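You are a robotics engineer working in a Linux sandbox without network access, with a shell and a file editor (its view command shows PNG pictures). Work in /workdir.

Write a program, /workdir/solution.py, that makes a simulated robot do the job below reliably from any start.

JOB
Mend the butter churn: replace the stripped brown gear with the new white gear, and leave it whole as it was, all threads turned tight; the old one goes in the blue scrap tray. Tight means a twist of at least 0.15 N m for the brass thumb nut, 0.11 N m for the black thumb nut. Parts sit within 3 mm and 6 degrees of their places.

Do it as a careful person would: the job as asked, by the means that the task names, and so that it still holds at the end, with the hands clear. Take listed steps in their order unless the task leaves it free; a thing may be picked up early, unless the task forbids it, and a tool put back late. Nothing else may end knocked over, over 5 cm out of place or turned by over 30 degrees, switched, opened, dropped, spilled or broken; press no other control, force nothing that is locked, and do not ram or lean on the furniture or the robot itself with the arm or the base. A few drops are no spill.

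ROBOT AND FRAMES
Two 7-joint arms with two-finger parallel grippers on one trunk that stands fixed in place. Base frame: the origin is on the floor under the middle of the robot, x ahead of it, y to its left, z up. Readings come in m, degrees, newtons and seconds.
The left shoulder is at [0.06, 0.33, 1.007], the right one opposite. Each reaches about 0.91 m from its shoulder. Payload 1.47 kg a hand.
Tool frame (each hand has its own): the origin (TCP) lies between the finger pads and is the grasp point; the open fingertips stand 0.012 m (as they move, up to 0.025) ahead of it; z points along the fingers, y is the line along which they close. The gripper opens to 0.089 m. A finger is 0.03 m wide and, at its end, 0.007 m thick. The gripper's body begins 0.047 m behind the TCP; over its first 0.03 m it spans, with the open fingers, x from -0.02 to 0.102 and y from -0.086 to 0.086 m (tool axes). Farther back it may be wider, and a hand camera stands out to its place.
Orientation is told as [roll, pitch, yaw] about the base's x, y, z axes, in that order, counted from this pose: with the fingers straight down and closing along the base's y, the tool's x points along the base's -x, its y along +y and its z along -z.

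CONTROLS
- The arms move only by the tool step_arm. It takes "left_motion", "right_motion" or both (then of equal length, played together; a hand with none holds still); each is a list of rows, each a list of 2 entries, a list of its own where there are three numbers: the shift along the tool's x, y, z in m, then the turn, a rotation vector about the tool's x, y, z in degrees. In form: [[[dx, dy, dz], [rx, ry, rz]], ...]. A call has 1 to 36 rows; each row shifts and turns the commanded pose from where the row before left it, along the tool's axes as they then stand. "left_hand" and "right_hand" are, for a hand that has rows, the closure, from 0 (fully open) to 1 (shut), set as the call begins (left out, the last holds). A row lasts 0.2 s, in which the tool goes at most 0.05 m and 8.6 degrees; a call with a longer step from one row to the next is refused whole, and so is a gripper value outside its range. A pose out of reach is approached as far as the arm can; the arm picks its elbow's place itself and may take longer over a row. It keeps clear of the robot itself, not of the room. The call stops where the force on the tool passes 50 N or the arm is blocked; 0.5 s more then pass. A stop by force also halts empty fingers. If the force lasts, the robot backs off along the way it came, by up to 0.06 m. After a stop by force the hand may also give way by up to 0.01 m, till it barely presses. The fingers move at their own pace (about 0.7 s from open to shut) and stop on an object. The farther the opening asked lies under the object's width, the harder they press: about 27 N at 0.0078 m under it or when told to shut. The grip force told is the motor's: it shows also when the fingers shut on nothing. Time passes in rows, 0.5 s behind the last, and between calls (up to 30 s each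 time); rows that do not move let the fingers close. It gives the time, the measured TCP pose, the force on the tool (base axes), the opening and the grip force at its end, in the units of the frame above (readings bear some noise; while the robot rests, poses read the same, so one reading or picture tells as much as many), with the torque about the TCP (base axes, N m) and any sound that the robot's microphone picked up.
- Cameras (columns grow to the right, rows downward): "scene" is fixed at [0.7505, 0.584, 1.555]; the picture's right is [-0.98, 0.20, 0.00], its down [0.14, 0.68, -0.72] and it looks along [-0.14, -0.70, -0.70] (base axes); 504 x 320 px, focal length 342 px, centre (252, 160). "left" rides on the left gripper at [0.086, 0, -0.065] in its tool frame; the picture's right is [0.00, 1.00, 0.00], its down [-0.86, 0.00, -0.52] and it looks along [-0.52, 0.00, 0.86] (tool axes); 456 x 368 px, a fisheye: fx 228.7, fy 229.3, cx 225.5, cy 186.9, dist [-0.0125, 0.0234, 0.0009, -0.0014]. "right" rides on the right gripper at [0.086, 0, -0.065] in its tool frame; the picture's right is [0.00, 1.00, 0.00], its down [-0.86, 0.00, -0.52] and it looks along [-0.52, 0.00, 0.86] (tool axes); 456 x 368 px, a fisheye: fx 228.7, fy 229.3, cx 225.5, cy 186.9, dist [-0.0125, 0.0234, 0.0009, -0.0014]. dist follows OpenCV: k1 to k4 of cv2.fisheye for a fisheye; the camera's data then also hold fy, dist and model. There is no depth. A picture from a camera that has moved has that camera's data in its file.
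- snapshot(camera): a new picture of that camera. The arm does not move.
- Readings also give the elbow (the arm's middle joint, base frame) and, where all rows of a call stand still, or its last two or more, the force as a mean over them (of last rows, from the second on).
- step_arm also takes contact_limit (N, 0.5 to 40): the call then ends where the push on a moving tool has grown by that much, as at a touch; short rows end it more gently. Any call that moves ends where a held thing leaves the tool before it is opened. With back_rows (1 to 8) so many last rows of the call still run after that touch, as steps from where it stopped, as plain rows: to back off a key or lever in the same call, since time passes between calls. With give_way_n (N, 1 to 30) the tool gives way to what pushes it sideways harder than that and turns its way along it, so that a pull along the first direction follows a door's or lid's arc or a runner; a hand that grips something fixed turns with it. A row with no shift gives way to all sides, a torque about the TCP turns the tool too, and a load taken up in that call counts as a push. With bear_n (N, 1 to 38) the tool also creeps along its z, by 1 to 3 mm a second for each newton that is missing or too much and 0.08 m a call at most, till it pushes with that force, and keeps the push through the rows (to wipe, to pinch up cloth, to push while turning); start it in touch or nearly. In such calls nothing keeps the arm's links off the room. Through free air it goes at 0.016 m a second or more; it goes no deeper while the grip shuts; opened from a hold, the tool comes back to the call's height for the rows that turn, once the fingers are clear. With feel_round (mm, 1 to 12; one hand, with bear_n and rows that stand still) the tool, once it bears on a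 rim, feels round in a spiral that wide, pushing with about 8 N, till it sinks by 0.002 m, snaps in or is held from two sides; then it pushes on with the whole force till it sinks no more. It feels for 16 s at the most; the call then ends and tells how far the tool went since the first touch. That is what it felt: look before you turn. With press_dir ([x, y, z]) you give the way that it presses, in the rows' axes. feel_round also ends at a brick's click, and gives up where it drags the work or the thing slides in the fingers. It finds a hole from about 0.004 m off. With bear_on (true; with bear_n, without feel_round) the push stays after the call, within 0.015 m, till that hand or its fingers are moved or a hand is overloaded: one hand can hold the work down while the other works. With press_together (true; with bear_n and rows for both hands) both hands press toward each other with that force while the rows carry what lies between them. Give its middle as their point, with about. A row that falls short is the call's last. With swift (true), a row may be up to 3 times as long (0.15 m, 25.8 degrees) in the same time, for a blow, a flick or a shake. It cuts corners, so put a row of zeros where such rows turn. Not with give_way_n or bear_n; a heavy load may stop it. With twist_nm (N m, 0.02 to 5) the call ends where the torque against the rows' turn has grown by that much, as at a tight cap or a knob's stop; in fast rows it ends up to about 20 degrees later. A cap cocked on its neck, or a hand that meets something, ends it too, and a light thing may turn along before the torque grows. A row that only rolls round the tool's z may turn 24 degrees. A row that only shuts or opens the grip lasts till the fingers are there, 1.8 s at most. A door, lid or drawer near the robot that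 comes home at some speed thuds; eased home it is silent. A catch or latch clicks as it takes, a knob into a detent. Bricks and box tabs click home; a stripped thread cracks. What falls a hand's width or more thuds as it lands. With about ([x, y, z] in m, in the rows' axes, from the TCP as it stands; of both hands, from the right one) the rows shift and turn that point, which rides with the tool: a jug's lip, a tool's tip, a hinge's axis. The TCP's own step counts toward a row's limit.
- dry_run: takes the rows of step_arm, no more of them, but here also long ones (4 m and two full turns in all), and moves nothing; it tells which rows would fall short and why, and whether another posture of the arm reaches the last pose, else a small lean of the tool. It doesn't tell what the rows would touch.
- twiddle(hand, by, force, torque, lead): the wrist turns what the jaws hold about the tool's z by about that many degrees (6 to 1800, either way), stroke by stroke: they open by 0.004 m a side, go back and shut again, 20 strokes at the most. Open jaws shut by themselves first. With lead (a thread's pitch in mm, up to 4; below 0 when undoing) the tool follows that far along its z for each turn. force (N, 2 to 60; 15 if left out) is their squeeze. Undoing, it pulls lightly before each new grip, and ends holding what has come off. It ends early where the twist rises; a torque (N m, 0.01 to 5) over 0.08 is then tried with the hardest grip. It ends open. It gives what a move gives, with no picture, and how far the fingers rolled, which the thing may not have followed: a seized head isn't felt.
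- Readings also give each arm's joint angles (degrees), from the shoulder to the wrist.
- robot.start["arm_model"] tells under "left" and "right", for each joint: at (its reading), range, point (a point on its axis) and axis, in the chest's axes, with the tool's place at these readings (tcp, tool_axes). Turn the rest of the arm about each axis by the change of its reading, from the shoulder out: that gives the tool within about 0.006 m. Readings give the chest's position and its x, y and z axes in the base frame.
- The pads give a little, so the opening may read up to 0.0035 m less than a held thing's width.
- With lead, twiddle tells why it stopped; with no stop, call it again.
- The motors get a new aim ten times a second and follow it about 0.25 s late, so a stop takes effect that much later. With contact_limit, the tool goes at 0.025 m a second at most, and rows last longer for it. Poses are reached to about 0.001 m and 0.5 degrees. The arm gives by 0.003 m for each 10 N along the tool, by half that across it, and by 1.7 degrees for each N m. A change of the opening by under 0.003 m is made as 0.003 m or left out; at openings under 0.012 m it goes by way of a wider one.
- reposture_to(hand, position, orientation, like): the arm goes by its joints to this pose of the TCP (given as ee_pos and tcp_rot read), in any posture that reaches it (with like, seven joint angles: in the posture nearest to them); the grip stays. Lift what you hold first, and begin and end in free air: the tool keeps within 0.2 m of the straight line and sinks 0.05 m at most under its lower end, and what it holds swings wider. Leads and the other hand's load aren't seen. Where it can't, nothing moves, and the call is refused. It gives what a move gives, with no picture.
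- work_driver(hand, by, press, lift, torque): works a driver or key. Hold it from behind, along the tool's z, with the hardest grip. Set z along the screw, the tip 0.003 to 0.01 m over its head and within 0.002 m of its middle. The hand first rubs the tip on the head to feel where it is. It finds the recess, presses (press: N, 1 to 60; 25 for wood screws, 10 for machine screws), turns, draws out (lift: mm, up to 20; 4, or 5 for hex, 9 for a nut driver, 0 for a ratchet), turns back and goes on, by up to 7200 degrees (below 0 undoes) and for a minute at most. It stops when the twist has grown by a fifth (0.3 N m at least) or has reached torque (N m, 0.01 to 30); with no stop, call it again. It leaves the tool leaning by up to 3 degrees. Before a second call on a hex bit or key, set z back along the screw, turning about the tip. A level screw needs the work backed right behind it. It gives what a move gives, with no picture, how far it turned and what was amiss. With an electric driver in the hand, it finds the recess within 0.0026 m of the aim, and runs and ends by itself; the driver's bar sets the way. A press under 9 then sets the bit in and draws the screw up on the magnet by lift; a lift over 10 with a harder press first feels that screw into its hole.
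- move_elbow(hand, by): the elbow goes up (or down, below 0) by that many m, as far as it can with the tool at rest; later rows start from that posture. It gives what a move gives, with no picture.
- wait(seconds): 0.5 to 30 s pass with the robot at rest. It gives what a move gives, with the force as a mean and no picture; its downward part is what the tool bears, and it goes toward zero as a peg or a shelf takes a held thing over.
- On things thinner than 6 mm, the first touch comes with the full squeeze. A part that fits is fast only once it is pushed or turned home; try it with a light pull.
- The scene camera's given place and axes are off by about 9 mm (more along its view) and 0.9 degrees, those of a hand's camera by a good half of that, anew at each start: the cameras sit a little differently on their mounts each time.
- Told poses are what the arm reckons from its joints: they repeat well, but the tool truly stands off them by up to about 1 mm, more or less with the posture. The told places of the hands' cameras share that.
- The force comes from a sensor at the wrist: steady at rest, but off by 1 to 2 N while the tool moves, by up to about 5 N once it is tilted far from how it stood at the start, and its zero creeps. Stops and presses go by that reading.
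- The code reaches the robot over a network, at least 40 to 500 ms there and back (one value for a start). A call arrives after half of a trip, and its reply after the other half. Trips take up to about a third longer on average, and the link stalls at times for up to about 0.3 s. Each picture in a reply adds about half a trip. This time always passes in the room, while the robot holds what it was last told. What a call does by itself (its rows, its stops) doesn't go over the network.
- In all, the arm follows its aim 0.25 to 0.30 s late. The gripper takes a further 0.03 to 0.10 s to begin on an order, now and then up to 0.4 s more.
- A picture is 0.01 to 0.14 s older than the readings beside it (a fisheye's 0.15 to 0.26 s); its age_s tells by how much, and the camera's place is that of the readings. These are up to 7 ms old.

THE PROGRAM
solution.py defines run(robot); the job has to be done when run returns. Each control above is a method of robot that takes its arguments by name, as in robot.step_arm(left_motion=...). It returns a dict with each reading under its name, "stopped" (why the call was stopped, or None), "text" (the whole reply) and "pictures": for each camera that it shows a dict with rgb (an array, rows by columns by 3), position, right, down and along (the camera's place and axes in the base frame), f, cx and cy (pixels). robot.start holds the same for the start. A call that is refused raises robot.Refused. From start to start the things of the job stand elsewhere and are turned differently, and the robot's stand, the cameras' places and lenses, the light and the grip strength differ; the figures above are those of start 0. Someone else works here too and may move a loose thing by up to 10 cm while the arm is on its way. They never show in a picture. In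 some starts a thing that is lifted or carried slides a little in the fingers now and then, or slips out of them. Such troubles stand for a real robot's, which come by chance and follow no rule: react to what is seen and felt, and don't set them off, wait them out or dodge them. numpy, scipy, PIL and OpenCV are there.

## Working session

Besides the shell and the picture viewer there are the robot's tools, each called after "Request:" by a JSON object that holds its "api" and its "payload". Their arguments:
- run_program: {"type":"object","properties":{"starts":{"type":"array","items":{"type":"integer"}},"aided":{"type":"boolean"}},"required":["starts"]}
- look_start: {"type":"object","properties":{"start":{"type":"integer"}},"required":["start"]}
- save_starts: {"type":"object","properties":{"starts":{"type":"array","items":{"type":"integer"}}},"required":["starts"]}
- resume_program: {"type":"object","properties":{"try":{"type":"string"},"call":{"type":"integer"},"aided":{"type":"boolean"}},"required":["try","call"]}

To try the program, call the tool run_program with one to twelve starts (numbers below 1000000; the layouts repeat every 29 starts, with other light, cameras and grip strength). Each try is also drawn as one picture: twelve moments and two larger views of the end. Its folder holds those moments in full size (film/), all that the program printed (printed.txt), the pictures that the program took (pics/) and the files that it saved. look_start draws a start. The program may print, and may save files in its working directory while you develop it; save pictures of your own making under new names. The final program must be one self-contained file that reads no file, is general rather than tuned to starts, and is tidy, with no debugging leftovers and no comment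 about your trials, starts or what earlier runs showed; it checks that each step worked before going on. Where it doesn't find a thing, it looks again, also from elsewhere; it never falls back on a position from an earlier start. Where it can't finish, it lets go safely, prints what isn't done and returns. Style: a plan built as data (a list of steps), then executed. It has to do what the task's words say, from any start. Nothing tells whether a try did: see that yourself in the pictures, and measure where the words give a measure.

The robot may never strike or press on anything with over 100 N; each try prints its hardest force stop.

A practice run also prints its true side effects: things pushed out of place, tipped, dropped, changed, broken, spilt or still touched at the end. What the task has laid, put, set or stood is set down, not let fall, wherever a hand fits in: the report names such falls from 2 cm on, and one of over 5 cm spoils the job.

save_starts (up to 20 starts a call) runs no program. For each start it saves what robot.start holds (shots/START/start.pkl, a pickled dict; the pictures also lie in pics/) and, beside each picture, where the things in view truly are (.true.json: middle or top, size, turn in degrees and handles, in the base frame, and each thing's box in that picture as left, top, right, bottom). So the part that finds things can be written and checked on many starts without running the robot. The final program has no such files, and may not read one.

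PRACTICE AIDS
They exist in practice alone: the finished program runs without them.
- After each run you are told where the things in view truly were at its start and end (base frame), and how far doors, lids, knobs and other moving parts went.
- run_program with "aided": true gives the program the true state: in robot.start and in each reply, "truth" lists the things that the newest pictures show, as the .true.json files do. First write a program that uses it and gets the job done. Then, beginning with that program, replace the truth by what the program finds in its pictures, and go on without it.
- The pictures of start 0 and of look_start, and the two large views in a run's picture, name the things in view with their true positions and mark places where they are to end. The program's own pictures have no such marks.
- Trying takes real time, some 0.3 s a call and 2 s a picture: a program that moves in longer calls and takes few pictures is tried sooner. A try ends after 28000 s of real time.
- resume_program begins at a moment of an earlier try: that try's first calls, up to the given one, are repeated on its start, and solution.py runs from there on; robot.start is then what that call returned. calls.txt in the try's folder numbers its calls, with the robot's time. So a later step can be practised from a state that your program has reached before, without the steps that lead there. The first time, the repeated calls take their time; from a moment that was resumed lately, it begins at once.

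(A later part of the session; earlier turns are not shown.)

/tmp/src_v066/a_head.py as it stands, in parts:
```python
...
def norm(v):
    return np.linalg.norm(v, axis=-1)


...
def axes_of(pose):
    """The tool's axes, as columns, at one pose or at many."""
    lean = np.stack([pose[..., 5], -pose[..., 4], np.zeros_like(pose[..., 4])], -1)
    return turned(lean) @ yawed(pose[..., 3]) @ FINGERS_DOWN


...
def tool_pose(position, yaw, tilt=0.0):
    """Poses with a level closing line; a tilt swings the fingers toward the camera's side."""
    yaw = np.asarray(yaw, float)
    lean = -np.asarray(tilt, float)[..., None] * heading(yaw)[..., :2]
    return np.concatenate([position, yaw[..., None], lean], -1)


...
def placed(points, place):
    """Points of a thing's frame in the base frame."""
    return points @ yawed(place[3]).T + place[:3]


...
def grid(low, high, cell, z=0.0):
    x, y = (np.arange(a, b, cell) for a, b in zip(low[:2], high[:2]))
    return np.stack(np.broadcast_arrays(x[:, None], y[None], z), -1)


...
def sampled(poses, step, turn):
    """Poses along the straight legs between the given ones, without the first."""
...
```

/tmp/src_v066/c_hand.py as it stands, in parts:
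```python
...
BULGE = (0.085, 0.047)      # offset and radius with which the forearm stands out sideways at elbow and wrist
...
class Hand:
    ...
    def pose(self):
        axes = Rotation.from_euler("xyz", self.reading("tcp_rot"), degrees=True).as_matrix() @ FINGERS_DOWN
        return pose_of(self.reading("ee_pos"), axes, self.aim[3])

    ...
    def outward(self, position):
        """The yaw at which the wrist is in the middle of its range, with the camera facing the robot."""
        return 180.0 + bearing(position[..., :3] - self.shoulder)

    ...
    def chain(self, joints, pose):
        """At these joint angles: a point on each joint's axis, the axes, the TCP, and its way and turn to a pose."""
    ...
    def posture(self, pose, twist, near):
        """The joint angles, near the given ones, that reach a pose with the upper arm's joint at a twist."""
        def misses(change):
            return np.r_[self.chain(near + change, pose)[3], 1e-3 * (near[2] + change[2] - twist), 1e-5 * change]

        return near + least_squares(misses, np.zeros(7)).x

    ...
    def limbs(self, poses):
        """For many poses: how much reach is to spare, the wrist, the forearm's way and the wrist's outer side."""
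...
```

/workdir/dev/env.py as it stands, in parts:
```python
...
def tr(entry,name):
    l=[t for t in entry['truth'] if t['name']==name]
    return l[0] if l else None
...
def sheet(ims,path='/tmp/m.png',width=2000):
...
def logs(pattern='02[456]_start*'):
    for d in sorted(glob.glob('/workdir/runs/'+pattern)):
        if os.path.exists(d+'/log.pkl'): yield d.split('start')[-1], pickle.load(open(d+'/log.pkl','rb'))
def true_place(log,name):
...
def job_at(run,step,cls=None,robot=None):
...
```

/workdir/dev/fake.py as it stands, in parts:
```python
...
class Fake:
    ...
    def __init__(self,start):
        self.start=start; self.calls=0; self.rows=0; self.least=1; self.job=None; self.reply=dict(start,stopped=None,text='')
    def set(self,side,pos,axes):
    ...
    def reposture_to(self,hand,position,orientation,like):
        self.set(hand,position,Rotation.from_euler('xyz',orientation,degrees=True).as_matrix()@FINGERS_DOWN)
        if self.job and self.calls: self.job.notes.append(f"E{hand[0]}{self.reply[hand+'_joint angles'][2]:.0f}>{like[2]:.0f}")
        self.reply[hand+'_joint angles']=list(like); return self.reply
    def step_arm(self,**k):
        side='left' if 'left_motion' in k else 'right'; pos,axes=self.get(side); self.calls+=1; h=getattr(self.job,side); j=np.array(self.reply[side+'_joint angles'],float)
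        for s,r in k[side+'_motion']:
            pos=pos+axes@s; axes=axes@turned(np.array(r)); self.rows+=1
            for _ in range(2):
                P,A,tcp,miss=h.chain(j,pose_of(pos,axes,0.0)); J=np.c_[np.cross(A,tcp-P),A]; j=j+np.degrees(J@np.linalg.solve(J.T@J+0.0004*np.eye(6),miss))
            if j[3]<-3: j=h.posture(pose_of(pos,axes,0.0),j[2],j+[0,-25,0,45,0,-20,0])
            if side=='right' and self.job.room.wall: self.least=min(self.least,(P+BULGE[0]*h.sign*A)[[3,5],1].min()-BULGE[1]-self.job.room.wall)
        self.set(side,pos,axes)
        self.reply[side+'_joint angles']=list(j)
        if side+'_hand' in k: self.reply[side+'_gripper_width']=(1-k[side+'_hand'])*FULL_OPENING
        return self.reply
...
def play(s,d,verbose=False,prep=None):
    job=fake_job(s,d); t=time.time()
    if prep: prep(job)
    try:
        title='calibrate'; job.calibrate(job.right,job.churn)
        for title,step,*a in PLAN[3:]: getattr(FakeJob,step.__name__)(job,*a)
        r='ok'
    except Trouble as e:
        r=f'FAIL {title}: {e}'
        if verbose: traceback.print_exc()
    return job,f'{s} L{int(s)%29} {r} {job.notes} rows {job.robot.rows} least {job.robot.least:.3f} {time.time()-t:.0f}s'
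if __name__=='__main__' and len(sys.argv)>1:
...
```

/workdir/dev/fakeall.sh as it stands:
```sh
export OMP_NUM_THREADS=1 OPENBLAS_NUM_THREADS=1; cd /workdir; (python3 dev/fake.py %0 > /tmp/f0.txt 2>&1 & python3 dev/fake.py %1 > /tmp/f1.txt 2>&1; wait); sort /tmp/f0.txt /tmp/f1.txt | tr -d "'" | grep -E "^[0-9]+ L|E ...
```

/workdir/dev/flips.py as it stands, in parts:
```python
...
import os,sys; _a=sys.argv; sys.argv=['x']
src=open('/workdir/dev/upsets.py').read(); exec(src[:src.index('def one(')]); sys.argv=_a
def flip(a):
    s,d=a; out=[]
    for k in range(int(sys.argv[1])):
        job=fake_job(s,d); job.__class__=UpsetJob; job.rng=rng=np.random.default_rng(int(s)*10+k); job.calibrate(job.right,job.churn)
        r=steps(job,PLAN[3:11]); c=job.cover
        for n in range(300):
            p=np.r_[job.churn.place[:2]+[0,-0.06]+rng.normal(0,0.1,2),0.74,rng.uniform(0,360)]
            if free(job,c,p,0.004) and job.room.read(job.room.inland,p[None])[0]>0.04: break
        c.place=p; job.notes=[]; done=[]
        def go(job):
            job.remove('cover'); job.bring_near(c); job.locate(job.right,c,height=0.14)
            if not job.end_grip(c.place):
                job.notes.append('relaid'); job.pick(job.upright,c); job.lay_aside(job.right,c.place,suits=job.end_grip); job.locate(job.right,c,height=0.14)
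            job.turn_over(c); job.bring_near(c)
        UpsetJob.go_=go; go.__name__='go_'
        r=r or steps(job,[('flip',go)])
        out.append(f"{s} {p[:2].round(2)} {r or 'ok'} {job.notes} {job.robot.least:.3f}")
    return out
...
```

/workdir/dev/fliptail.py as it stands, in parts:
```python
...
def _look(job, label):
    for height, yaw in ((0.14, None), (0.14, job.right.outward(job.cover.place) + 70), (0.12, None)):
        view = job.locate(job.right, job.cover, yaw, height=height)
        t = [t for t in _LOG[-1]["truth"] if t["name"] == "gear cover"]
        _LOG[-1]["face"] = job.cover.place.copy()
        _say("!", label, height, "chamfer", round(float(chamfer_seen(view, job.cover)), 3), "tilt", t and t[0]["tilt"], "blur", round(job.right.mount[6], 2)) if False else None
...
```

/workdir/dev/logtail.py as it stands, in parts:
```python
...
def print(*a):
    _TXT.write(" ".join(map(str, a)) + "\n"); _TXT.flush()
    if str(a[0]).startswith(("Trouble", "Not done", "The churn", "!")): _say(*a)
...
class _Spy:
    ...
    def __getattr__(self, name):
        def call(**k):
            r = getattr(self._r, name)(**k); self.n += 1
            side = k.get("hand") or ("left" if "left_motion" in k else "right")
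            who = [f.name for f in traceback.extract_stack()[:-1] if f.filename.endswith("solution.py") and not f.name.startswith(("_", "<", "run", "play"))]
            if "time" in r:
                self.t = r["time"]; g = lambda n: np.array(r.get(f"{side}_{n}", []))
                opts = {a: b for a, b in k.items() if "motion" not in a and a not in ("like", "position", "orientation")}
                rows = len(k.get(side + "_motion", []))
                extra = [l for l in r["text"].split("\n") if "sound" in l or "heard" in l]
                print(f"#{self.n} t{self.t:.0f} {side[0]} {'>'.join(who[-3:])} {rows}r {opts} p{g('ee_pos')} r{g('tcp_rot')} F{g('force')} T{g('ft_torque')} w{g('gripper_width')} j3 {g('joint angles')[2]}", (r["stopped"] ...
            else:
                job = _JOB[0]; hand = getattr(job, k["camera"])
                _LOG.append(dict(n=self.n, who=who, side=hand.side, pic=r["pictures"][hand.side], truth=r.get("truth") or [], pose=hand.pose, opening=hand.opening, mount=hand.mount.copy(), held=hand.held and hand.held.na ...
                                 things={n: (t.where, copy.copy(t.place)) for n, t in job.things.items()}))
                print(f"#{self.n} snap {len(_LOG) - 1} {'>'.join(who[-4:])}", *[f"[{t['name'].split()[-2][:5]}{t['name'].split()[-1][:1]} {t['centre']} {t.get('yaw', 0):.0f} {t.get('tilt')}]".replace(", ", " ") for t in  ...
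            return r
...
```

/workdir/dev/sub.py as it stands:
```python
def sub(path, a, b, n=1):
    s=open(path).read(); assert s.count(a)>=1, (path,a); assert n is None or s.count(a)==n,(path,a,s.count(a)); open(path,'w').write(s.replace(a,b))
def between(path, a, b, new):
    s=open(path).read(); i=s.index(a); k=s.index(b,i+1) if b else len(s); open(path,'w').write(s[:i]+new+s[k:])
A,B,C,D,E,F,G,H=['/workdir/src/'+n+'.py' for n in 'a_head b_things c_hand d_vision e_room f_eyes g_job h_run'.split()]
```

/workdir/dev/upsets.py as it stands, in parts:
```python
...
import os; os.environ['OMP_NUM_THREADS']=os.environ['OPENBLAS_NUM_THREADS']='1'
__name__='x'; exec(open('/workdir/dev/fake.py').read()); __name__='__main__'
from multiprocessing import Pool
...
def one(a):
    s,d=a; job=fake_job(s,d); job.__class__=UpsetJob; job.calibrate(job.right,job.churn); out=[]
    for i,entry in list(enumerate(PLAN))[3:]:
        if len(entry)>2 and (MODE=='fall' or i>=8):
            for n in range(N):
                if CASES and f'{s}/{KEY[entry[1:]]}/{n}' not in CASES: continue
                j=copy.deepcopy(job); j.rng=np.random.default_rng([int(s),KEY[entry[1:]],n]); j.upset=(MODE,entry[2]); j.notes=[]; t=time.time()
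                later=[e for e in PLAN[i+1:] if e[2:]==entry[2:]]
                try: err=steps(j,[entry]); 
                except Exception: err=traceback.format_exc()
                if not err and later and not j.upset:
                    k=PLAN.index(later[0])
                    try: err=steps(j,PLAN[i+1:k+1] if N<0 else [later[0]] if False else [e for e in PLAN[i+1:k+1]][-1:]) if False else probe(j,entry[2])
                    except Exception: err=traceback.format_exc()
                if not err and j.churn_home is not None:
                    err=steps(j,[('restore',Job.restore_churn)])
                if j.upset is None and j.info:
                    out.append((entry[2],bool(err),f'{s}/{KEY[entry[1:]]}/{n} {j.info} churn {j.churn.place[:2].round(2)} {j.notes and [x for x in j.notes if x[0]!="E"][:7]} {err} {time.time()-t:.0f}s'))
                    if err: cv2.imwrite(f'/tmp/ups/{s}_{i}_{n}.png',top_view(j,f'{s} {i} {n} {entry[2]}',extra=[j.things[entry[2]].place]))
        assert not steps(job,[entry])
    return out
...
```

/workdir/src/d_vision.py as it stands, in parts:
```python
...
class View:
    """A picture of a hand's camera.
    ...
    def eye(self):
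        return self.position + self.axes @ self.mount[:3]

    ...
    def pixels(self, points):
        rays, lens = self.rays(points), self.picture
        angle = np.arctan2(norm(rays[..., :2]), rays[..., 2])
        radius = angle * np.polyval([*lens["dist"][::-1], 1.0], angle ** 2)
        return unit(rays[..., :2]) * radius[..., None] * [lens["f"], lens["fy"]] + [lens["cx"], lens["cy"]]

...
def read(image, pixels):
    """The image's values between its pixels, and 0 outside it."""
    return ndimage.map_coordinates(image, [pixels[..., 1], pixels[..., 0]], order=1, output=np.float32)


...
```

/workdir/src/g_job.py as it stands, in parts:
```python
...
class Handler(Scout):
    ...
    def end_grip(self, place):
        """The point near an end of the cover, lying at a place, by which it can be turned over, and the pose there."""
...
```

View /workdir/runs/068_start169/film.png

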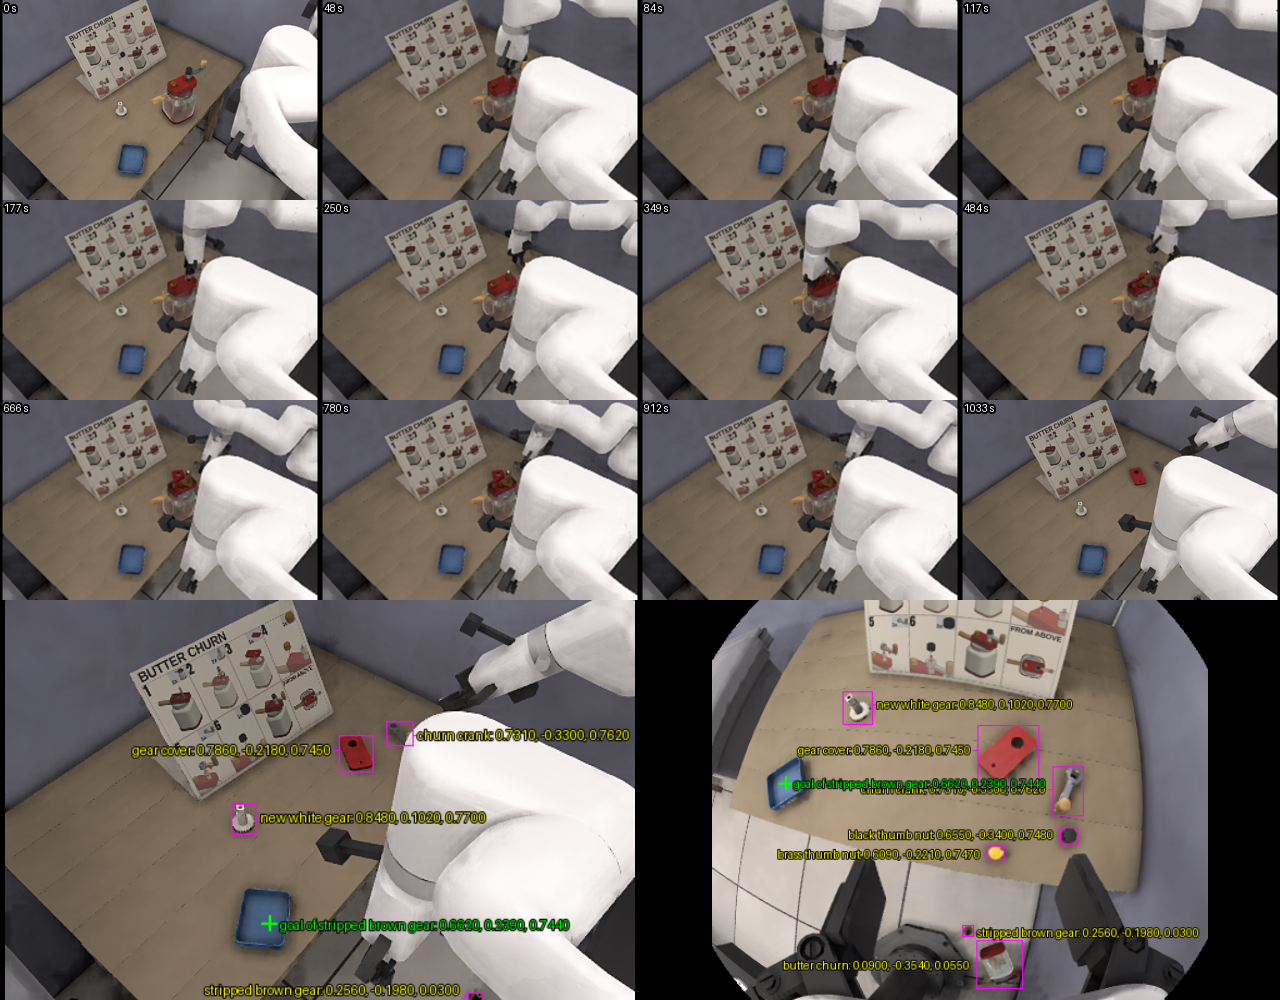

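```bash
cd /workdir && sed -n 192,195p runs/068_start169/calls.txt | cut -c1-600; ls runs/068_start169; f() { awk '/== step 7/{f=1} f' runs/068_start$1/trace.txt | grep -vE "^   (search|fit|note|lie_of)" | sed -E 's/\[(whiteg|churnc|thumbn|browng|scrapt)[^]]*\] -?[0-9]+ [0-9]+\]//g; s/T\[[^]]*\]//; s/\{[^}]*\}//' | cut -c1-200; }; f 169 | grep -E "Trouble|stopped in row [0-9]+ \(right hand\): the arm|reposture" | sed -n 1,60p | cut -c1-150 | tail -42; f 169 | tail -32 | cut -c1-175; f 148 | grep -B7 -A1 "was blocked (for" | head -12
```

```text
192 539.4 s step_arm
193 542.2 s step_arm
194 543.6 s step_arm
195 546.0 s step_arm
calls.txt
ckpt.pkl
film
film.png
log.pkl
pics
printed.txt
solution.py
trace.txt
#226 t624 r travel>set_elbow>reposture 0r  p[ 0.5021 -0.1474  1.1347] r[  20.    59.2 -107.1] F[-0.3  0.4  0.6]  w0.0785 j3 -2.3 
#231 t632 r travel>set_elbow>reposture 0r  p[ 0.644  -0.2032  0.9119] r[  -4.7   10.8 -161.3] F[0.4 0.2 0.4]  w0.0785 j3 -32.8 
#233 t636 r travel>set_elbow>reposture 0r  p[ 0.6429 -0.2033  0.923 ] r[  -4.6   11.  -161.4] F[0.6 0.3 0.4]  w0.0785 j3 -74.7 
#236 t640 r travel>set_elbow>reposture 0r  p[ 0.6431 -0.2033  0.9212] r[  -4.7   10.7 -162.6] F[0.6 0.3 0.4]  w0.0785 j3 -73.6 
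#237 t641 r travel>set_elbow>reposture 0r  p[ 0.6433 -0.2036  0.9216] r[  -4.6   10.7 -162.6] F[0.5 0.  0.5]  w0.0785 j3 -67.7 
#238 t642 r travel>set_elbow>reposture 0r  p[ 0.6434 -0.2031  0.9213] r[  -4.6   10.7 -162.6] F[0.7 0.1 0.2]  w0.0785 j3 -66.5 
#240 t646 r travel>set_elbow>reposture 0r  p[ 0.6443 -0.2036  0.9198] r[  -4.7   10.8 -163.1] F[ 0.6 -0.1  0.3]  w0.0844 j3 -63.5 
#241 t648 r travel>set_elbow>reposture 0r  p[ 0.6444 -0.2032  0.9199] r[  -4.6   10.9 -163.1] F[0.6 0.  0.5]  w0.0844 j3 -60.6 
#242 t649 r travel>set_elbow>reposture 0r  p[ 0.6443 -0.2031  0.9196] r[  -4.7   10.8 -163.1] F[0.7 0.2 0.3]  w0.0844 j3 -59.7 
#243 t650 r travel>set_elbow>reposture 0r  p[ 0.6444 -0.2032  0.9197] r[  -4.6   10.9 -163.1] F[0.6 0.1 0.4]  w0.0844 j3 -59.3 
#245 t653 r travel>set_elbow>reposture 0r  p[ 0.6457 -0.2033  0.9172] r[  -4.6   10.9 -164.1] F[0.6 0.2 0.4]  w0.0844 j3 -62.5 
#246 t655 r travel>set_elbow>reposture 0r  p[ 0.6454 -0.2036  0.9168] r[  -4.6   10.9 -164.1] F[0.7 0.2 0.3]  w0.0844 j3 -65.2 
#248 t658 r travel>set_elbow>reposture 0r  p[ 0.6464 -0.2037  0.9142] r[  -4.8   10.8 -165.3] F[0.6 0.2 0.4]  w0.0844 j3 -68.0 
#249 t660 r travel>set_elbow>reposture 0r  p[ 0.6461 -0.2037  0.9144] r[  -4.8   10.7 -165.3] F[0.5 0.2 0.2]  w0.0844 j3 -63.4 
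#250 t661 r travel>set_elbow>reposture 0r  p[ 0.6459 -0.2037  0.9141] r[  -4.8   10.7 -165.3] F[0.6 0.3 0.3]  w0.0844 j3 -61.6 
#251 t662 r travel>set_elbow>reposture 0r  p[ 0.6462 -0.2028  0.9149] r[  -4.8   10.8 -165.2] F[0.5 0.3 0.4]  w0.0844 j3 -59.3 
#253 t666 r travel>set_elbow>reposture 0r  p[ 0.6471 -0.2038  0.9121] r[  -4.7   10.7 -166. ] F[0.5 0.3 0.3]  w0.0844 j3 -64.9 
#254 t667 r travel>set_elbow>reposture 0r  p[ 0.6466 -0.2048  0.9118] r[  -4.7   10.5 -166.1] F[ 0.8 -0.1  0.1]  w0.0844 j3 -62.7 
#255 t668 r travel>set_elbow>reposture 0r  p[ 0.6467 -0.2042  0.9126] r[  -4.7   10.7 -166. ] F[0.5 0.2 0.1]  w0.0844 j3 -62.0 
#256 t670 r travel>set_elbow>reposture 0r  p[ 0.6467 -0.2039  0.9123] r[  -4.7   10.7 -166. ] F[0.5 0.2 0.2]  w0.0844 j3 -62.2 
#257 t671 r travel>set_elbow>reposture 0r  p[ 0.6467 -0.2038  0.9123] r[  -4.7   10.7 -166. ] F[0.5 0.2 0.3]  w0.0844 j3 -62.2 
#259 t674 r travel>set_elbow>reposture 0r  p[ 0.647  -0.2045  0.9113] r[  -4.8   10.5 -166.6] F[0.4 0.1 0.2]  w0.0844 j3 -61.4 
#260 t676 r travel>set_elbow>reposture 0r  p[ 0.6469 -0.2046  0.911 ] r[  -4.8   10.5 -166.6] F[0.5 0.1 0.3]  w0.0844 j3 -60.1 
#261 t677 r travel>set_elbow>reposture 0r  p[ 0.6473 -0.2045  0.9113] r[  -4.8   10.6 -166.6] F[0.5 0.2 0.2]  w0.0844 j3 -59.8 
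#263 t680 r travel>set_elbow>reposture 0r  p[ 0.6473 -0.2046  0.9114] r[  -4.8   10.6 -166.6] F[0.4 0.3 0.2]  w0.0844 j3 -59.7 
#264 t682 r travel>set_elbow>reposture 0r  p[ 0.6473 -0.2047  0.9113] r[  -4.8   10.6 -166.6] F[0.5 0.  0.2]  w0.0844 j3 -59.2 
Trouble at 'flip': the right hand has missed the cover
#273 t695 r travel>set_elbow>reposture 0r  p[ 0.6455 -0.2053  0.9271] r[  -4.6   10.6 -172.1] F[0.6 0.2 0.4]  w0.0836 j3 -81.9 
#275 t698 r travel>set_elbow>reposture 0r  p[ 0.6455 -0.2054  0.9253] r[  -4.6   10.5 -172.5] F[0.5 0.1 0.5]  w0.0836 j3 -74.8 
#276 t700 r travel>set_elbow>reposture 0r  p[ 0.6458 -0.2056  0.9254] r[  -4.7   10.6 -172.6] F[0.5 0.1 0.3]  w0.0836 j3 -67.1 
#277 t701 r travel>set_elbow>reposture 0r  p[ 0.6452 -0.2054  0.9254] r[  -4.7   10.5 -172.6] F[0.3 0.  0.4]  w0.0836 j3 -63.7 
#278 t703 r travel>set_elbow>reposture 0r  p[ 0.6454 -0.2058  0.925 ] r[  -4.7   10.5 -172.6] F[0.5 0.1 0.3]  w0.0836 j3 -62.2 
#280 t706 r travel>set_elbow>reposture 0r  p[ 0.6467 -0.2062  0.9229] r[  -4.7   10.6 -173.6] F[0.6 0.2 0.4]  w0.0836 j3 -66.7 
#281 t707 r travel>set_elbow>reposture 0r  p[ 0.6463 -0.2063  0.9233] r[  -4.7   10.5 -173.7] F[0.6 0.  0.2]  w0.0836 j3 -64.7 
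#283 t710 r travel>set_elbow>reposture 0r  p[ 0.6473 -0.2063  0.9212] r[  -4.7   10.5 -174.6] F[0.6 0.3 0.3]  w0.0836 j3 -67.1 
#285 t714 r travel>set_elbow>reposture 0r  p[ 0.6487 -0.2077  0.9196] r[  -4.7   10.6 -175.6] F[0.6 0.2 0.2]  w0.0836 j3 -71.8 
#286 t715 r travel>set_elbow>reposture 0r  p[ 0.6482 -0.2069  0.919 ] r[  -4.7   10.5 -175.6] F[0.6 0.1 0.4]  w0.0836 j3 -69.6 
#287 t716 r travel>set_elbow>reposture 0r  p[ 0.6481 -0.207   0.919 ] r[  -4.7   10.5 -175.6] F[0.5 0.4 0.3]  w0.0836 j3 -68.4 
Trouble at 'flip': the right hand has missed the cover
#296 t729 r travel>set_elbow>reposture 0r  p[ 0.6436 -0.2085  0.9389] r[  -4.7   10.5 -178.1] F[0.7 0.1 0.4]  w0.0836 j3 -78.8 
#297 t730 r travel>set_elbow>reposture 0r  p[ 0.6438 -0.2086  0.9389] r[  -4.8   10.5 -178.1] F[0.6 0.6 0.4]  w0.0836 j3 -75.6 
#298 t732 r travel>set_elbow>reposture 0r  p[ 0.6438 -0.208   0.9388] r[  -4.8   10.6 -178.1] F[0.7 0.3 0.4]  w0.0836 j3 -72.0 
#477 t996 r travel>set_elbow>reposture 0r  p[ 0.6569 -0.2388  0.9034] r[  -2.4   12.  -154.3] F[0.4 0.2 0.4]  w0.0836 j3 -66.6 
   set_elbow -0.028
   set_elbow 0.061
#478 t998 r travel>travel>move 4r  p[ 0.6568 -0.2392  0.9032] r[  -2.4   12.1 -153.8] F[0.4 0.1 0.3]  w0.0836 j3 -66.5 
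#479 t999 r travel>set_elbow>reposture 0r  p[ 0.6569 -0.2397  0.9028] r[  -2.4   12.  -153.8] F[0.5 0.1 0.3]  w0.0836 j3 -66.5 
   set_elbow -0.003
#480 t1000 r travel>travel>move 5r  p[ 0.6568 -0.2398  0.9028] r[  -2.4   12.1 -153.3] F[0.4 0.  0.3]  w0.0836 j3 -66.9 
#481 t1002 r travel>set_elbow>reposture 0r  p[ 0.6567 -0.24    0.9026] r[  -2.4   12.  -153.6] F[0.4 0.  0.3]  w0.0836 j3 -66.7 
#482 t1004 r travel>set_elbow>reposture 0r  p[ 0.6562 -0.24    0.9024] r[  -2.4   11.9 -153.5] F[0.4 0.  0.4]  w0.0836 j3 -60.2 
#483 t1005 r travel>set_elbow>reposture 0r  p[ 0.6565 -0.2397  0.9027] r[  -2.4   12.  -153.5] F[0.4 0.1 0.4]  w0.0836 j3 -58.7 
#484 t1007 r travel>set_elbow>reposture 0r  p[ 0.6565 -0.2396  0.9025] r[  -2.4   12.  -153.6] F[0.5 0.1 0.3]  w0.0836 j3 -57.7 
   set_elbow -0.147
#485 t1008 r travel>set_elbow>reposture 0r  p[ 0.6565 -0.2398  0.9025] r[  -2.4   12.  -153.5] F[0.6 0.  0.3]  w0.0836 j3 -57.7 
   set_elbow -0.032
#486 t1010 r go>feel>move 4r  p[ 0.6541 -0.2401  0.917 ] r[  -2.2   12.2 -153.3] F[0.5 0.  0.4]  w0.0836 j3 -84.0 
Trouble at 'flip': the right hand has no clear way
#487 t1015 r travel>set_elbow>reposture 0r  p[ 0.7482 -0.132   0.982 ] r[ 83.2  45.6 -32.2] F[-0.8 -0.1  0.7]  w0.0836 j3 10.2 stopped (right hand): the force on the tool pass
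Trouble at 'flip': the right arm did not get into its posture
   set_elbow 0.184
#488 t1016 l go>travel>move 3r  p[0.3897 0.2772 1.127 ] r[  -0.1    0.1 -179.8] F[ 0.9 -0.3 -0.5]  w0.0887 j3 0.2  heard: thud, thud, thud
   set_elbow -0.026
#489 t1019 r travel>set_elbow>reposture 0r  p[ 0.7484 -0.1325  0.9821] r[ 82.9  45.7 -32.5] F[-0.9  0.2  0.5]  w0.0836 j3 -6.9  heard: thud
#490 t1020 r travel>set_elbow>reposture 0r  p[ 0.7477 -0.1321  0.9817] r[ 82.9  45.7 -32.5] F[-0.5 -0.2  0.3]  w0.0836 j3 -24.0 
   set_elbow 0.036
#491 t1024 r travel>travel>move 14r  p[ 0.7477 -0.1323  0.9821] r[  26.3   82.5 -134.7] F[ 0.5  2.6 -0.5]  w0.0836 j3 -24.6 
#492 t1026 r travel>set_elbow>reposture 0r  p[ 0.7479 -0.1313  0.9818] r[  26.4   82.6 -134.6] F[ 0.3  2.8 -0.6]  w0.0836 j3 -6.3 
#493 t1027 r travel>set_elbow>reposture 0r  p[ 0.7484 -0.1327  0.9821] r[  26.9   82.9 -134.1] F[ 0.3  2.7 -0.4]  w0.0836 j3 10.2 
#494 t1029 r travel>set_elbow>reposture 0r  p[ 0.7479 -0.1323  0.9823] r[  27.4   82.9 -133.7] F[ 0.3  2.7 -0.4]  w0.0836 j3 26.0 
   set_elbow 0.014
#495 t1033 r travel>travel>move 14r  p[ 0.575  -0.2013  1.0486] r[  -7.1   43.8 -174.5] F[0.5 1.5 0.1]  w0.0836 j3 -29.6 stopped in row 9 (right hand): the arm was blocked (fo
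Trouble at 'take the hands away': the right hand was stopped: stopped in row 9 (right hand): the arm was blocked (forearm on something outside); the commanded pose is now the 
Not done: flip; back
   set_elbow 0.098
#174 t482 r go>travel>move 26r  p[ 0.5946 -0.3402  0.8538] r[  1.3  78.  171.7] F[-0.4 -0.3 -0.8]  w0.058 j3 27.5 
#175 t485 r put>feel>move 26r  p[ 0.595  -0.34    0.8223] r[  1.6  78.1 171.9] F[ 0.  -0.6  0.7]  w0.058 j3 26.1 stopped in row 10 (right hand): the force on the tool changed by as mu
#176 t487 r put>release>grip 1r  p[ 0.5949 -0.3401  0.8222] r[  1.4  78.1 171.8] F[-0.3 -0.2  0.8]  w0.0842 j3 26.1 
#177 t488 r put>release>move 1r  p[ 0.5704 -0.3363  0.8275] r[  1.2  77.9 171.2] F[-0.7 -0.4  0.6]  w0.0842 j3 27.3 
#178 t490 r attempt>turn_over>move 5r  p[ 0.5222 -0.3274  0.8377] r[  1.2  78.  171.2] F[-0.1 -0.4  1. ]  w0.0842 j3 30.0 
   set_elbow 0.083
#179 t493 r go>travel>move 12r  p[ 0.5242 -0.3245  0.8402] r[  3.8  78.1 173.9] F[ 0.2 -0.5  1. ]  w0.0842 j3 67.4 stopped in row 3 (right hand): the arm was blocked (forearm on somethi
#180 t495 r travel>set_elbow>reposture 0r  p[ 0.5244 -0.3251  0.8402] r[  3.7  78.3 173.6] F[-0.3 -0.4  0.3]  w0.0842 j3 52.1 
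--
#182 t506 r overview>straighten>reposture 0r  p[ 0.3898 -0.2799  1.1267] r[   0.2    0.1 -179.9] F[ 0.1 -0.5  0.6]  w0.0842 j3 1.0 
   set_elbow 0.119
```

```bash
cd /workdir && sed -i "s/ j3 {g('joint angles')\[2\]}/ j{g('joint angles').round().astype(int)}/" dev/logtail.py && cat > /tmp/e.py <<'E'
exec(open('/workdir/dev/env.py').read())
job,L=job_at('068_start169',7); h=job.right; print('wall',job.room.wall)
a=tool_pose(np.array([0.7041,-0.2424,0.8085]),39.7,-23.8); b=tool_pose(np.array([0.74,-0.205,0.855]),190.0,78.0)
j=h.posture(a,-25.7,np.array([10,30,-25,70,0,100,-140.]))
for k,p in enumerate(sampled([a,b],0.035,8.0)):
    for _ in range(3):
        P,A,tcp,miss=h.chain(j,p); J=np.c_[np.cross(A,tcp-P),A]; j=j+np.degrees(J@np.linalg.solve(J.T@J+0.0004*np.eye(6),miss))
    B=(P+BULGE[0]*h.sign*A)[[3,5]]
    if k%2: print(k,p[3:].round(0),j.round(0),'elbow',P[3].round(2),'wrist',P[5].round(2),'room',round(B[:,1].min()-BULGE[1]-job.room.wall,3))
E
python3 /tmp/e.py; awk '/== step 7/{f=1} f' runs/068_start169/trace.txt | grep -E "^#2(0[89]|1[0-9]|2[0-9]|30) " | grep -v snap | sed -E 's/T\[[^]]*\]//; s/F\[[^]]*\]//; s/\{[^}]*\}//' | cut -c1-170;  awk '/== step 7/{f=1} f' runs/068_start336/trace.txt | grep -E "snap" | sed -E 's/\[(whiteg|churnc|thumbn|browng|scrapt)[^]]*\] -?[0-9]+ [0-9]+\]//g' | cut -c1-150 | awk '{k=$5$6$7$8$9} k!=p{print} {p=k}'
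```

```text
wall -0.49499999999999955
1 [54. 24. 15.] [  26.   36.  -21.  103.   58.   26. -272.] elbow [ 0.26 -0.25  1.21] wrist [ 0.55 -0.25  1.02] room 0.111
3 [68. 29. 15.] [  22.   35.  -14.  105.   64.   17. -294.] elbow [ 0.26 -0.26  1.22] wrist [ 0.54 -0.24  1.01] room 0.102
5 [83. 35. 15.] [  16.   34.   -5.  106.   74.    9. -320.] elbow [ 0.26 -0.28  1.22] wrist [ 0.54 -0.23  1.01] room 0.089
7 [97. 41. 15.] [   8.   35.    7.  102.   96.    1. -360.] elbow [ 0.27 -0.29  1.22] wrist [ 0.55 -0.21  1.02] room 0.073
9 [111.  46.  14.] [  17.   35.   -4.  100.  126.    6. -401.] elbow [ 0.26 -0.27  1.22] wrist [ 0.56 -0.21  1.03] room 0.092
11 [126.  52.  14.] [  28.   36.  -19.  102.  141.   14. -425.] elbow [ 0.26 -0.24  1.21] wrist [ 0.55 -0.21  1.02] room 0.123
13 [140.  57.  14.] [  38.   38.  -30.  104.  153.   21. -445.] elbow [ 0.25 -0.22  1.21] wrist [ 0.54 -0.21  1.02] room 0.152
15 [154.  63.  14.] [  46.   41.  -39.  107.  162.   28. -462.] elbow [ 0.24 -0.19  1.2 ] wrist [ 0.53 -0.21  1.  ] room 0.181
17 [169.  68.  14.] [  53.   45.  -47.  109.  169.   35. -477.] elbow [ 0.23 -0.17  1.19] wrist [ 0.52 -0.2   0.99] room 0.213
19 [183.  74.  14.] [  59.   51.  -53.  111.  177.   40. -491.] elbow [ 0.22 -0.14  1.17] wrist [ 0.51 -0.2   0.97] room 0.248
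#208 t574 r go>travel>move 16r  p[ 0.759  -0.2384  0.7907] r[  0.1 -24.1  97.3]   w0.0844 j3 -2.5 
#209 t576 r turn_over>come_down>move 6r  p[ 0.7571 -0.2282  0.768 ] r[  0.1 -24.1  97.3]   w0.0844 j3 -2.3 
#210 t578 r turn_over>seize>grip 1r  p[ 0.7571 -0.2279  0.7681] r[  0.2 -24.1  97.2]   w0.058 j3 -2.3 
#211 t580 r turn_over>carry_off>move 4r  p[ 0.7578 -0.2281  0.808 ] r[  0.1 -24.   97.3]   w0.058 j3 -2.5 
#212 t590 r travel>set_elbow>reposture 0r  p[ 0.7572 -0.2283  0.8075] r[  0.2 -24.   97.3]   w0.058 j3 -18.8 
#213 t594 r go>travel>move 20r  p[ 0.7258 -0.2226  0.8376] r[-38.6  30.8 141.6]   w0.058 j3 39.7 stopped in row 13 (right hand): the arm was blocked (forearm on someth
#214 t595 r let_go>feel>move 16r  p[ 0.7247 -0.2201  0.8324] r[-38.4  31.1 141.9]   w0.058 j3 39.9 stopped in row 4 (right hand): the arm was blocked (forearm on somethi
#215 t597 r recover>let_go>grip 1r  p[ 0.7255 -0.2224  0.8317] r[-38.5  31.1 141.4]   w0.0785 j3 39.6 
#216 t599 r let_go>feel>move 7r  p[ 0.725  -0.2225  0.8622] r[-38.5  31.1 141.4]   w0.0785 j3 37.5 
#217 t602 r travel>set_elbow>reposture 0r  p[ 0.7248 -0.221   0.8624] r[-38.5  31.2 142. ]   w0.0785 j3 17.1 
#218 t604 r travel>set_elbow>reposture 0r  p[ 0.7248 -0.2203  0.8623] r[-38.5  31.3 142. ]   w0.0785 j3 0.2 
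#219 t605 r travel>set_elbow>reposture 0r  p[ 0.7246 -0.2208  0.8619] r[-38.5  31.3 141.6]   w0.0785 j3 -17.2 
#220 t608 r go>travel>move 11r  p[ 0.7189 -0.2026  0.8608] r[-31.9  30.6 148. ]   w0.0785 j3 17.5 stopped in row 4 (right hand): the arm was blocked (forearm on somethi
#221 t610 r travel>set_elbow>reposture 0r  p[ 0.7188 -0.2021  0.8611] r[-31.9  30.5 148.1]   w0.0785 j3 14.3 
#222 t613 r travel>set_elbow>reposture 0r  p[ 0.7193 -0.2032  0.861 ] r[-31.9  30.6 148.1]   w0.0785 j3 -24.3 
#223 t617 r go>travel>move 15r  p[ 0.3901 -0.2804  1.1267] r[ -0.1   0.1 180. ]   w0.0785 j3 -99.3 
#224 t620 r overview>straighten>reposture 0r  p[ 0.5022 -0.147   1.1351] r[  20.2   59.  -106.9]   w0.0785 j3 -44.3 stopped (right hand): the arm was blocked; the command
#225 t622 r travel>set_elbow>reposture 0r  p[ 0.5021 -0.1464  1.1352] r[  20.1   59.2 -107. ]   w0.0785 j3 -21.9 
#226 t624 r travel>set_elbow>reposture 0r  p[ 0.5021 -0.1474  1.1347] r[  20.    59.2 -107.1]   w0.0785 j3 -2.3 
#227 t626 r go>travel>move 13r  p[ 0.6357 -0.1983  0.9295] r[  -6.    10.5 -159.8]   w0.0785 j3 -29.5 
#229 t629 r go>travel>move 7r  p[ 0.644  -0.2033  0.9118] r[  -4.7   10.8 -161.3]   w0.0785 j3 -32.8 
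#160 snap 11 remove>take_off>locate>snap [buttec [0.72 -0.162 0.855] -98 0]  [gearc [0.715 -0.201 0.917] -98 0]    
```

```bash
cd /workdir && python3 - <<'E'
exec(open('dev/sub.py').read())
sub('dev/fake.py',"self.least=1; self.job=None;","self.least=1; self.j5=0; self.j6=99; self.job=None;")
sub('dev/fake.py',"            if side=='right' and self.job.room.wall:","            self.j5=max(self.j5,abs(j[4])); self.j6=min(self.j6,j[5])\n            if side=='right' and self.job.room.wall:")
sub('dev/fake.py',"least {job.robot.least:.3f}","least {job.robot.least:.3f} j5 {job.robot.j5:.0f} j6 {job.robot.j6:.0f}")
sub('dev/fake.py',"        self.reply[hand+'_joint angles']=list(like)","        if self.calls: self.swing=max(getattr(self,'swing',0),np.abs(np.array(like)-self.reply[hand+'_joint angles']).max())\n        self.reply[hand+'_joint angles']=list(like)")
sub('dev/fake.py'," j6 {job.robot.j6:.0f}"," j6 {job.robot.j6:.0f} swing {getattr(job.robot,\"swing\",0):.0f}")
sub('dev/upsets.py',"{err} {time.time()-t:.0f}s'))","{err} j5 {j.robot.j5:.0f} j6 {j.robot.j6:.0f} swing {getattr(j.robot,\"swing\",0):.0f} {time.time()-t:.0f}s'))")
sub('dev/flips.py',"{job.robot.least:.3f}","{job.robot.least:.3f} j5 {job.robot.j5:.0f} j6 {job.robot.j6:.0f} swing {getattr(job.robot,'swing',0):.0f}")
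sub('dev/flips.py',"            if not job.end_grip(c.place):","            for _ in range(3):\n              if not job.end_grip(c.place):")
E
bash dev/fakeall.sh | sed -E 's/\[.*\]//' | awk '{printf "%s %s j5=%s j6=%s sw=%s; ", $1,$3,$9,$11,$13}'; cat > /tmp/e.py <<'E'
exec(open('/workdir/dev/env.py').read())
job,L=job_at('068_start169',7); h=job.right
for tilt in (0,30,60,78):
  for x in (0.5,0.6,0.75):
    p=np.array([x,-0.33,0.83]); pose=tool_pose(p,h.outward(p),tilt); j=h.posture(pose,0.0,np.array([0,20,0,110,0,30-tilt,0.]))
    _,w,f,_=h.limbs(pose[None]); z=axes_of(pose)[:,2]
    print(tilt,x,j[5].round(0),np.degrees(np.arctan2(np.cross(f[0],z)[1],f[0]@z)).round(0),end=' | ')
  print()
E
echo; python3 /tmp/e.py
```

```text
30 ok j5=35 j6=19 sw=22; 31 ok j5=56 j6=-25 sw=23; 32 ok j5=35 j6=25 sw=0; 33 ok j5=35 j6=32 sw=15; 34 ok j5=35 j6=25 sw=0; 35 ok j5=35 j6=-37 sw=19; 36 ok j5=38 j6=18 sw=12; 37 ok j5=35 j6=26 sw=21; 38 ok j5=35 j6=35 sw=0; 39 ok j5=35 j6=25 sw=16; 40 ok j5=37 j6=25 sw=0; 41 ok j5=35 j6=19 sw=18; 42 ok j5=50 j6=-9 sw=0; 43 ok j5=39 j6=34 sw=14; 44 ok j5=35 j6=28 sw=0; 45 ok j5=43 j6=27 sw=0; 46 ok j5=42 j6=-15 sw=20; 47 ok j5=49 j6=27 sw=8; 48 ok j5=35 j6=28 sw=13; 49 ok j5=61 j6=30 sw=23; 50 ok j5=35 j6=18 sw=16; 51 ok j5=52 j6=25 sw=21; 52 ok j5=37 j6=-4 sw=0; 53 ok j5=35 j6=-7 sw=23; 54 ok j5=35 j6=-16 sw=16; 55 ok j5=48 j6=31 sw=22; 56 ok j5=35 j6=29 sw=0; 57 ok j5=39 j6=20 sw=17; 58 ok j5=35 j6=-11 sw=22; 
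0 0.5 39.0 40.0 | 0 0.6 46.0 47.0 | 0 0.75 67.0 68.0 | 
30 0.5 -9.0 -9.0 | 30 0.6 -3.0 -3.0 | 30 0.75 11.0 12.0 | 
60 0.5 -73.0 -72.0 | 60 0.6 -58.0 -58.0 | 60 0.75 -39.0 -39.0 | 
78 0.5 -104.0 -104.0 | 78 0.6 -87.0 -86.0 | 78 0.75 -64.0 -64.0 | 
```

```bash
cd /workdir && (timeout 2400 python3 dev/upsets.py fall 2 > /tmp/fall_before.txt 2>&1; cp /tmp/ups.txt /tmp/ups_before.txt) & sleep 5; cd /workdir && cat > /tmp/holes3.py <<'E'
exec(open('/workdir/dev/env.py').read())
O=[o for o in pickle.load(open('/tmp/covers.pkl','rb')) if o['share']>0.85 and o['tilt'] is not None]
for d in sorted(glob.glob('runs/06[7-9]*')+glob.glob('runs/07*')):
    if not os.path.exists(d+'/log.pkl'): continue
    for e in pickle.load(open(d+'/log.pkl','rb'))['log']:
        if 'face' in e and tr(e,'gear cover'): O.append(dict(run=d[5:],n=e['n'],pic=e['pic'],mount=e['mount'],place=e['face'],tilt=tr(e,'gear cover')['tilt'],new=1))
pickle.dump(O,open('/tmp/faces.pkl','wb'))
ims=[]
for run in ('068_start120','068_start336','068_start76','068_start85'):
  for o in [o for o in O if o['run']==run][:6]:
    v=View(o['pic'],o['mount']); g=grid([-0.046,-0.018],[0.043,0.018],0.0002,0.01); g=np.concatenate([g[:80],g[-180:]])
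    px=v.pixels(placed(g,o['place'])).astype(np.float32)
    im=cv2.remap(np.ascontiguousarray(o['pic']['rgb'][...,::-1]),px[...,0],px[...,1],cv2.INTER_CUBIC)
    cv2.putText(im,f"{o['run'][9:]} {o['tilt']} d{norm(v.eye-o['place'][:3]):.2f}",(2,12),0,0.45,(0,255,0),1); ims.append(im)
sheet(ims,width=1090)
E
python3 /tmp/holes3.py
```

```text
(no output)
```

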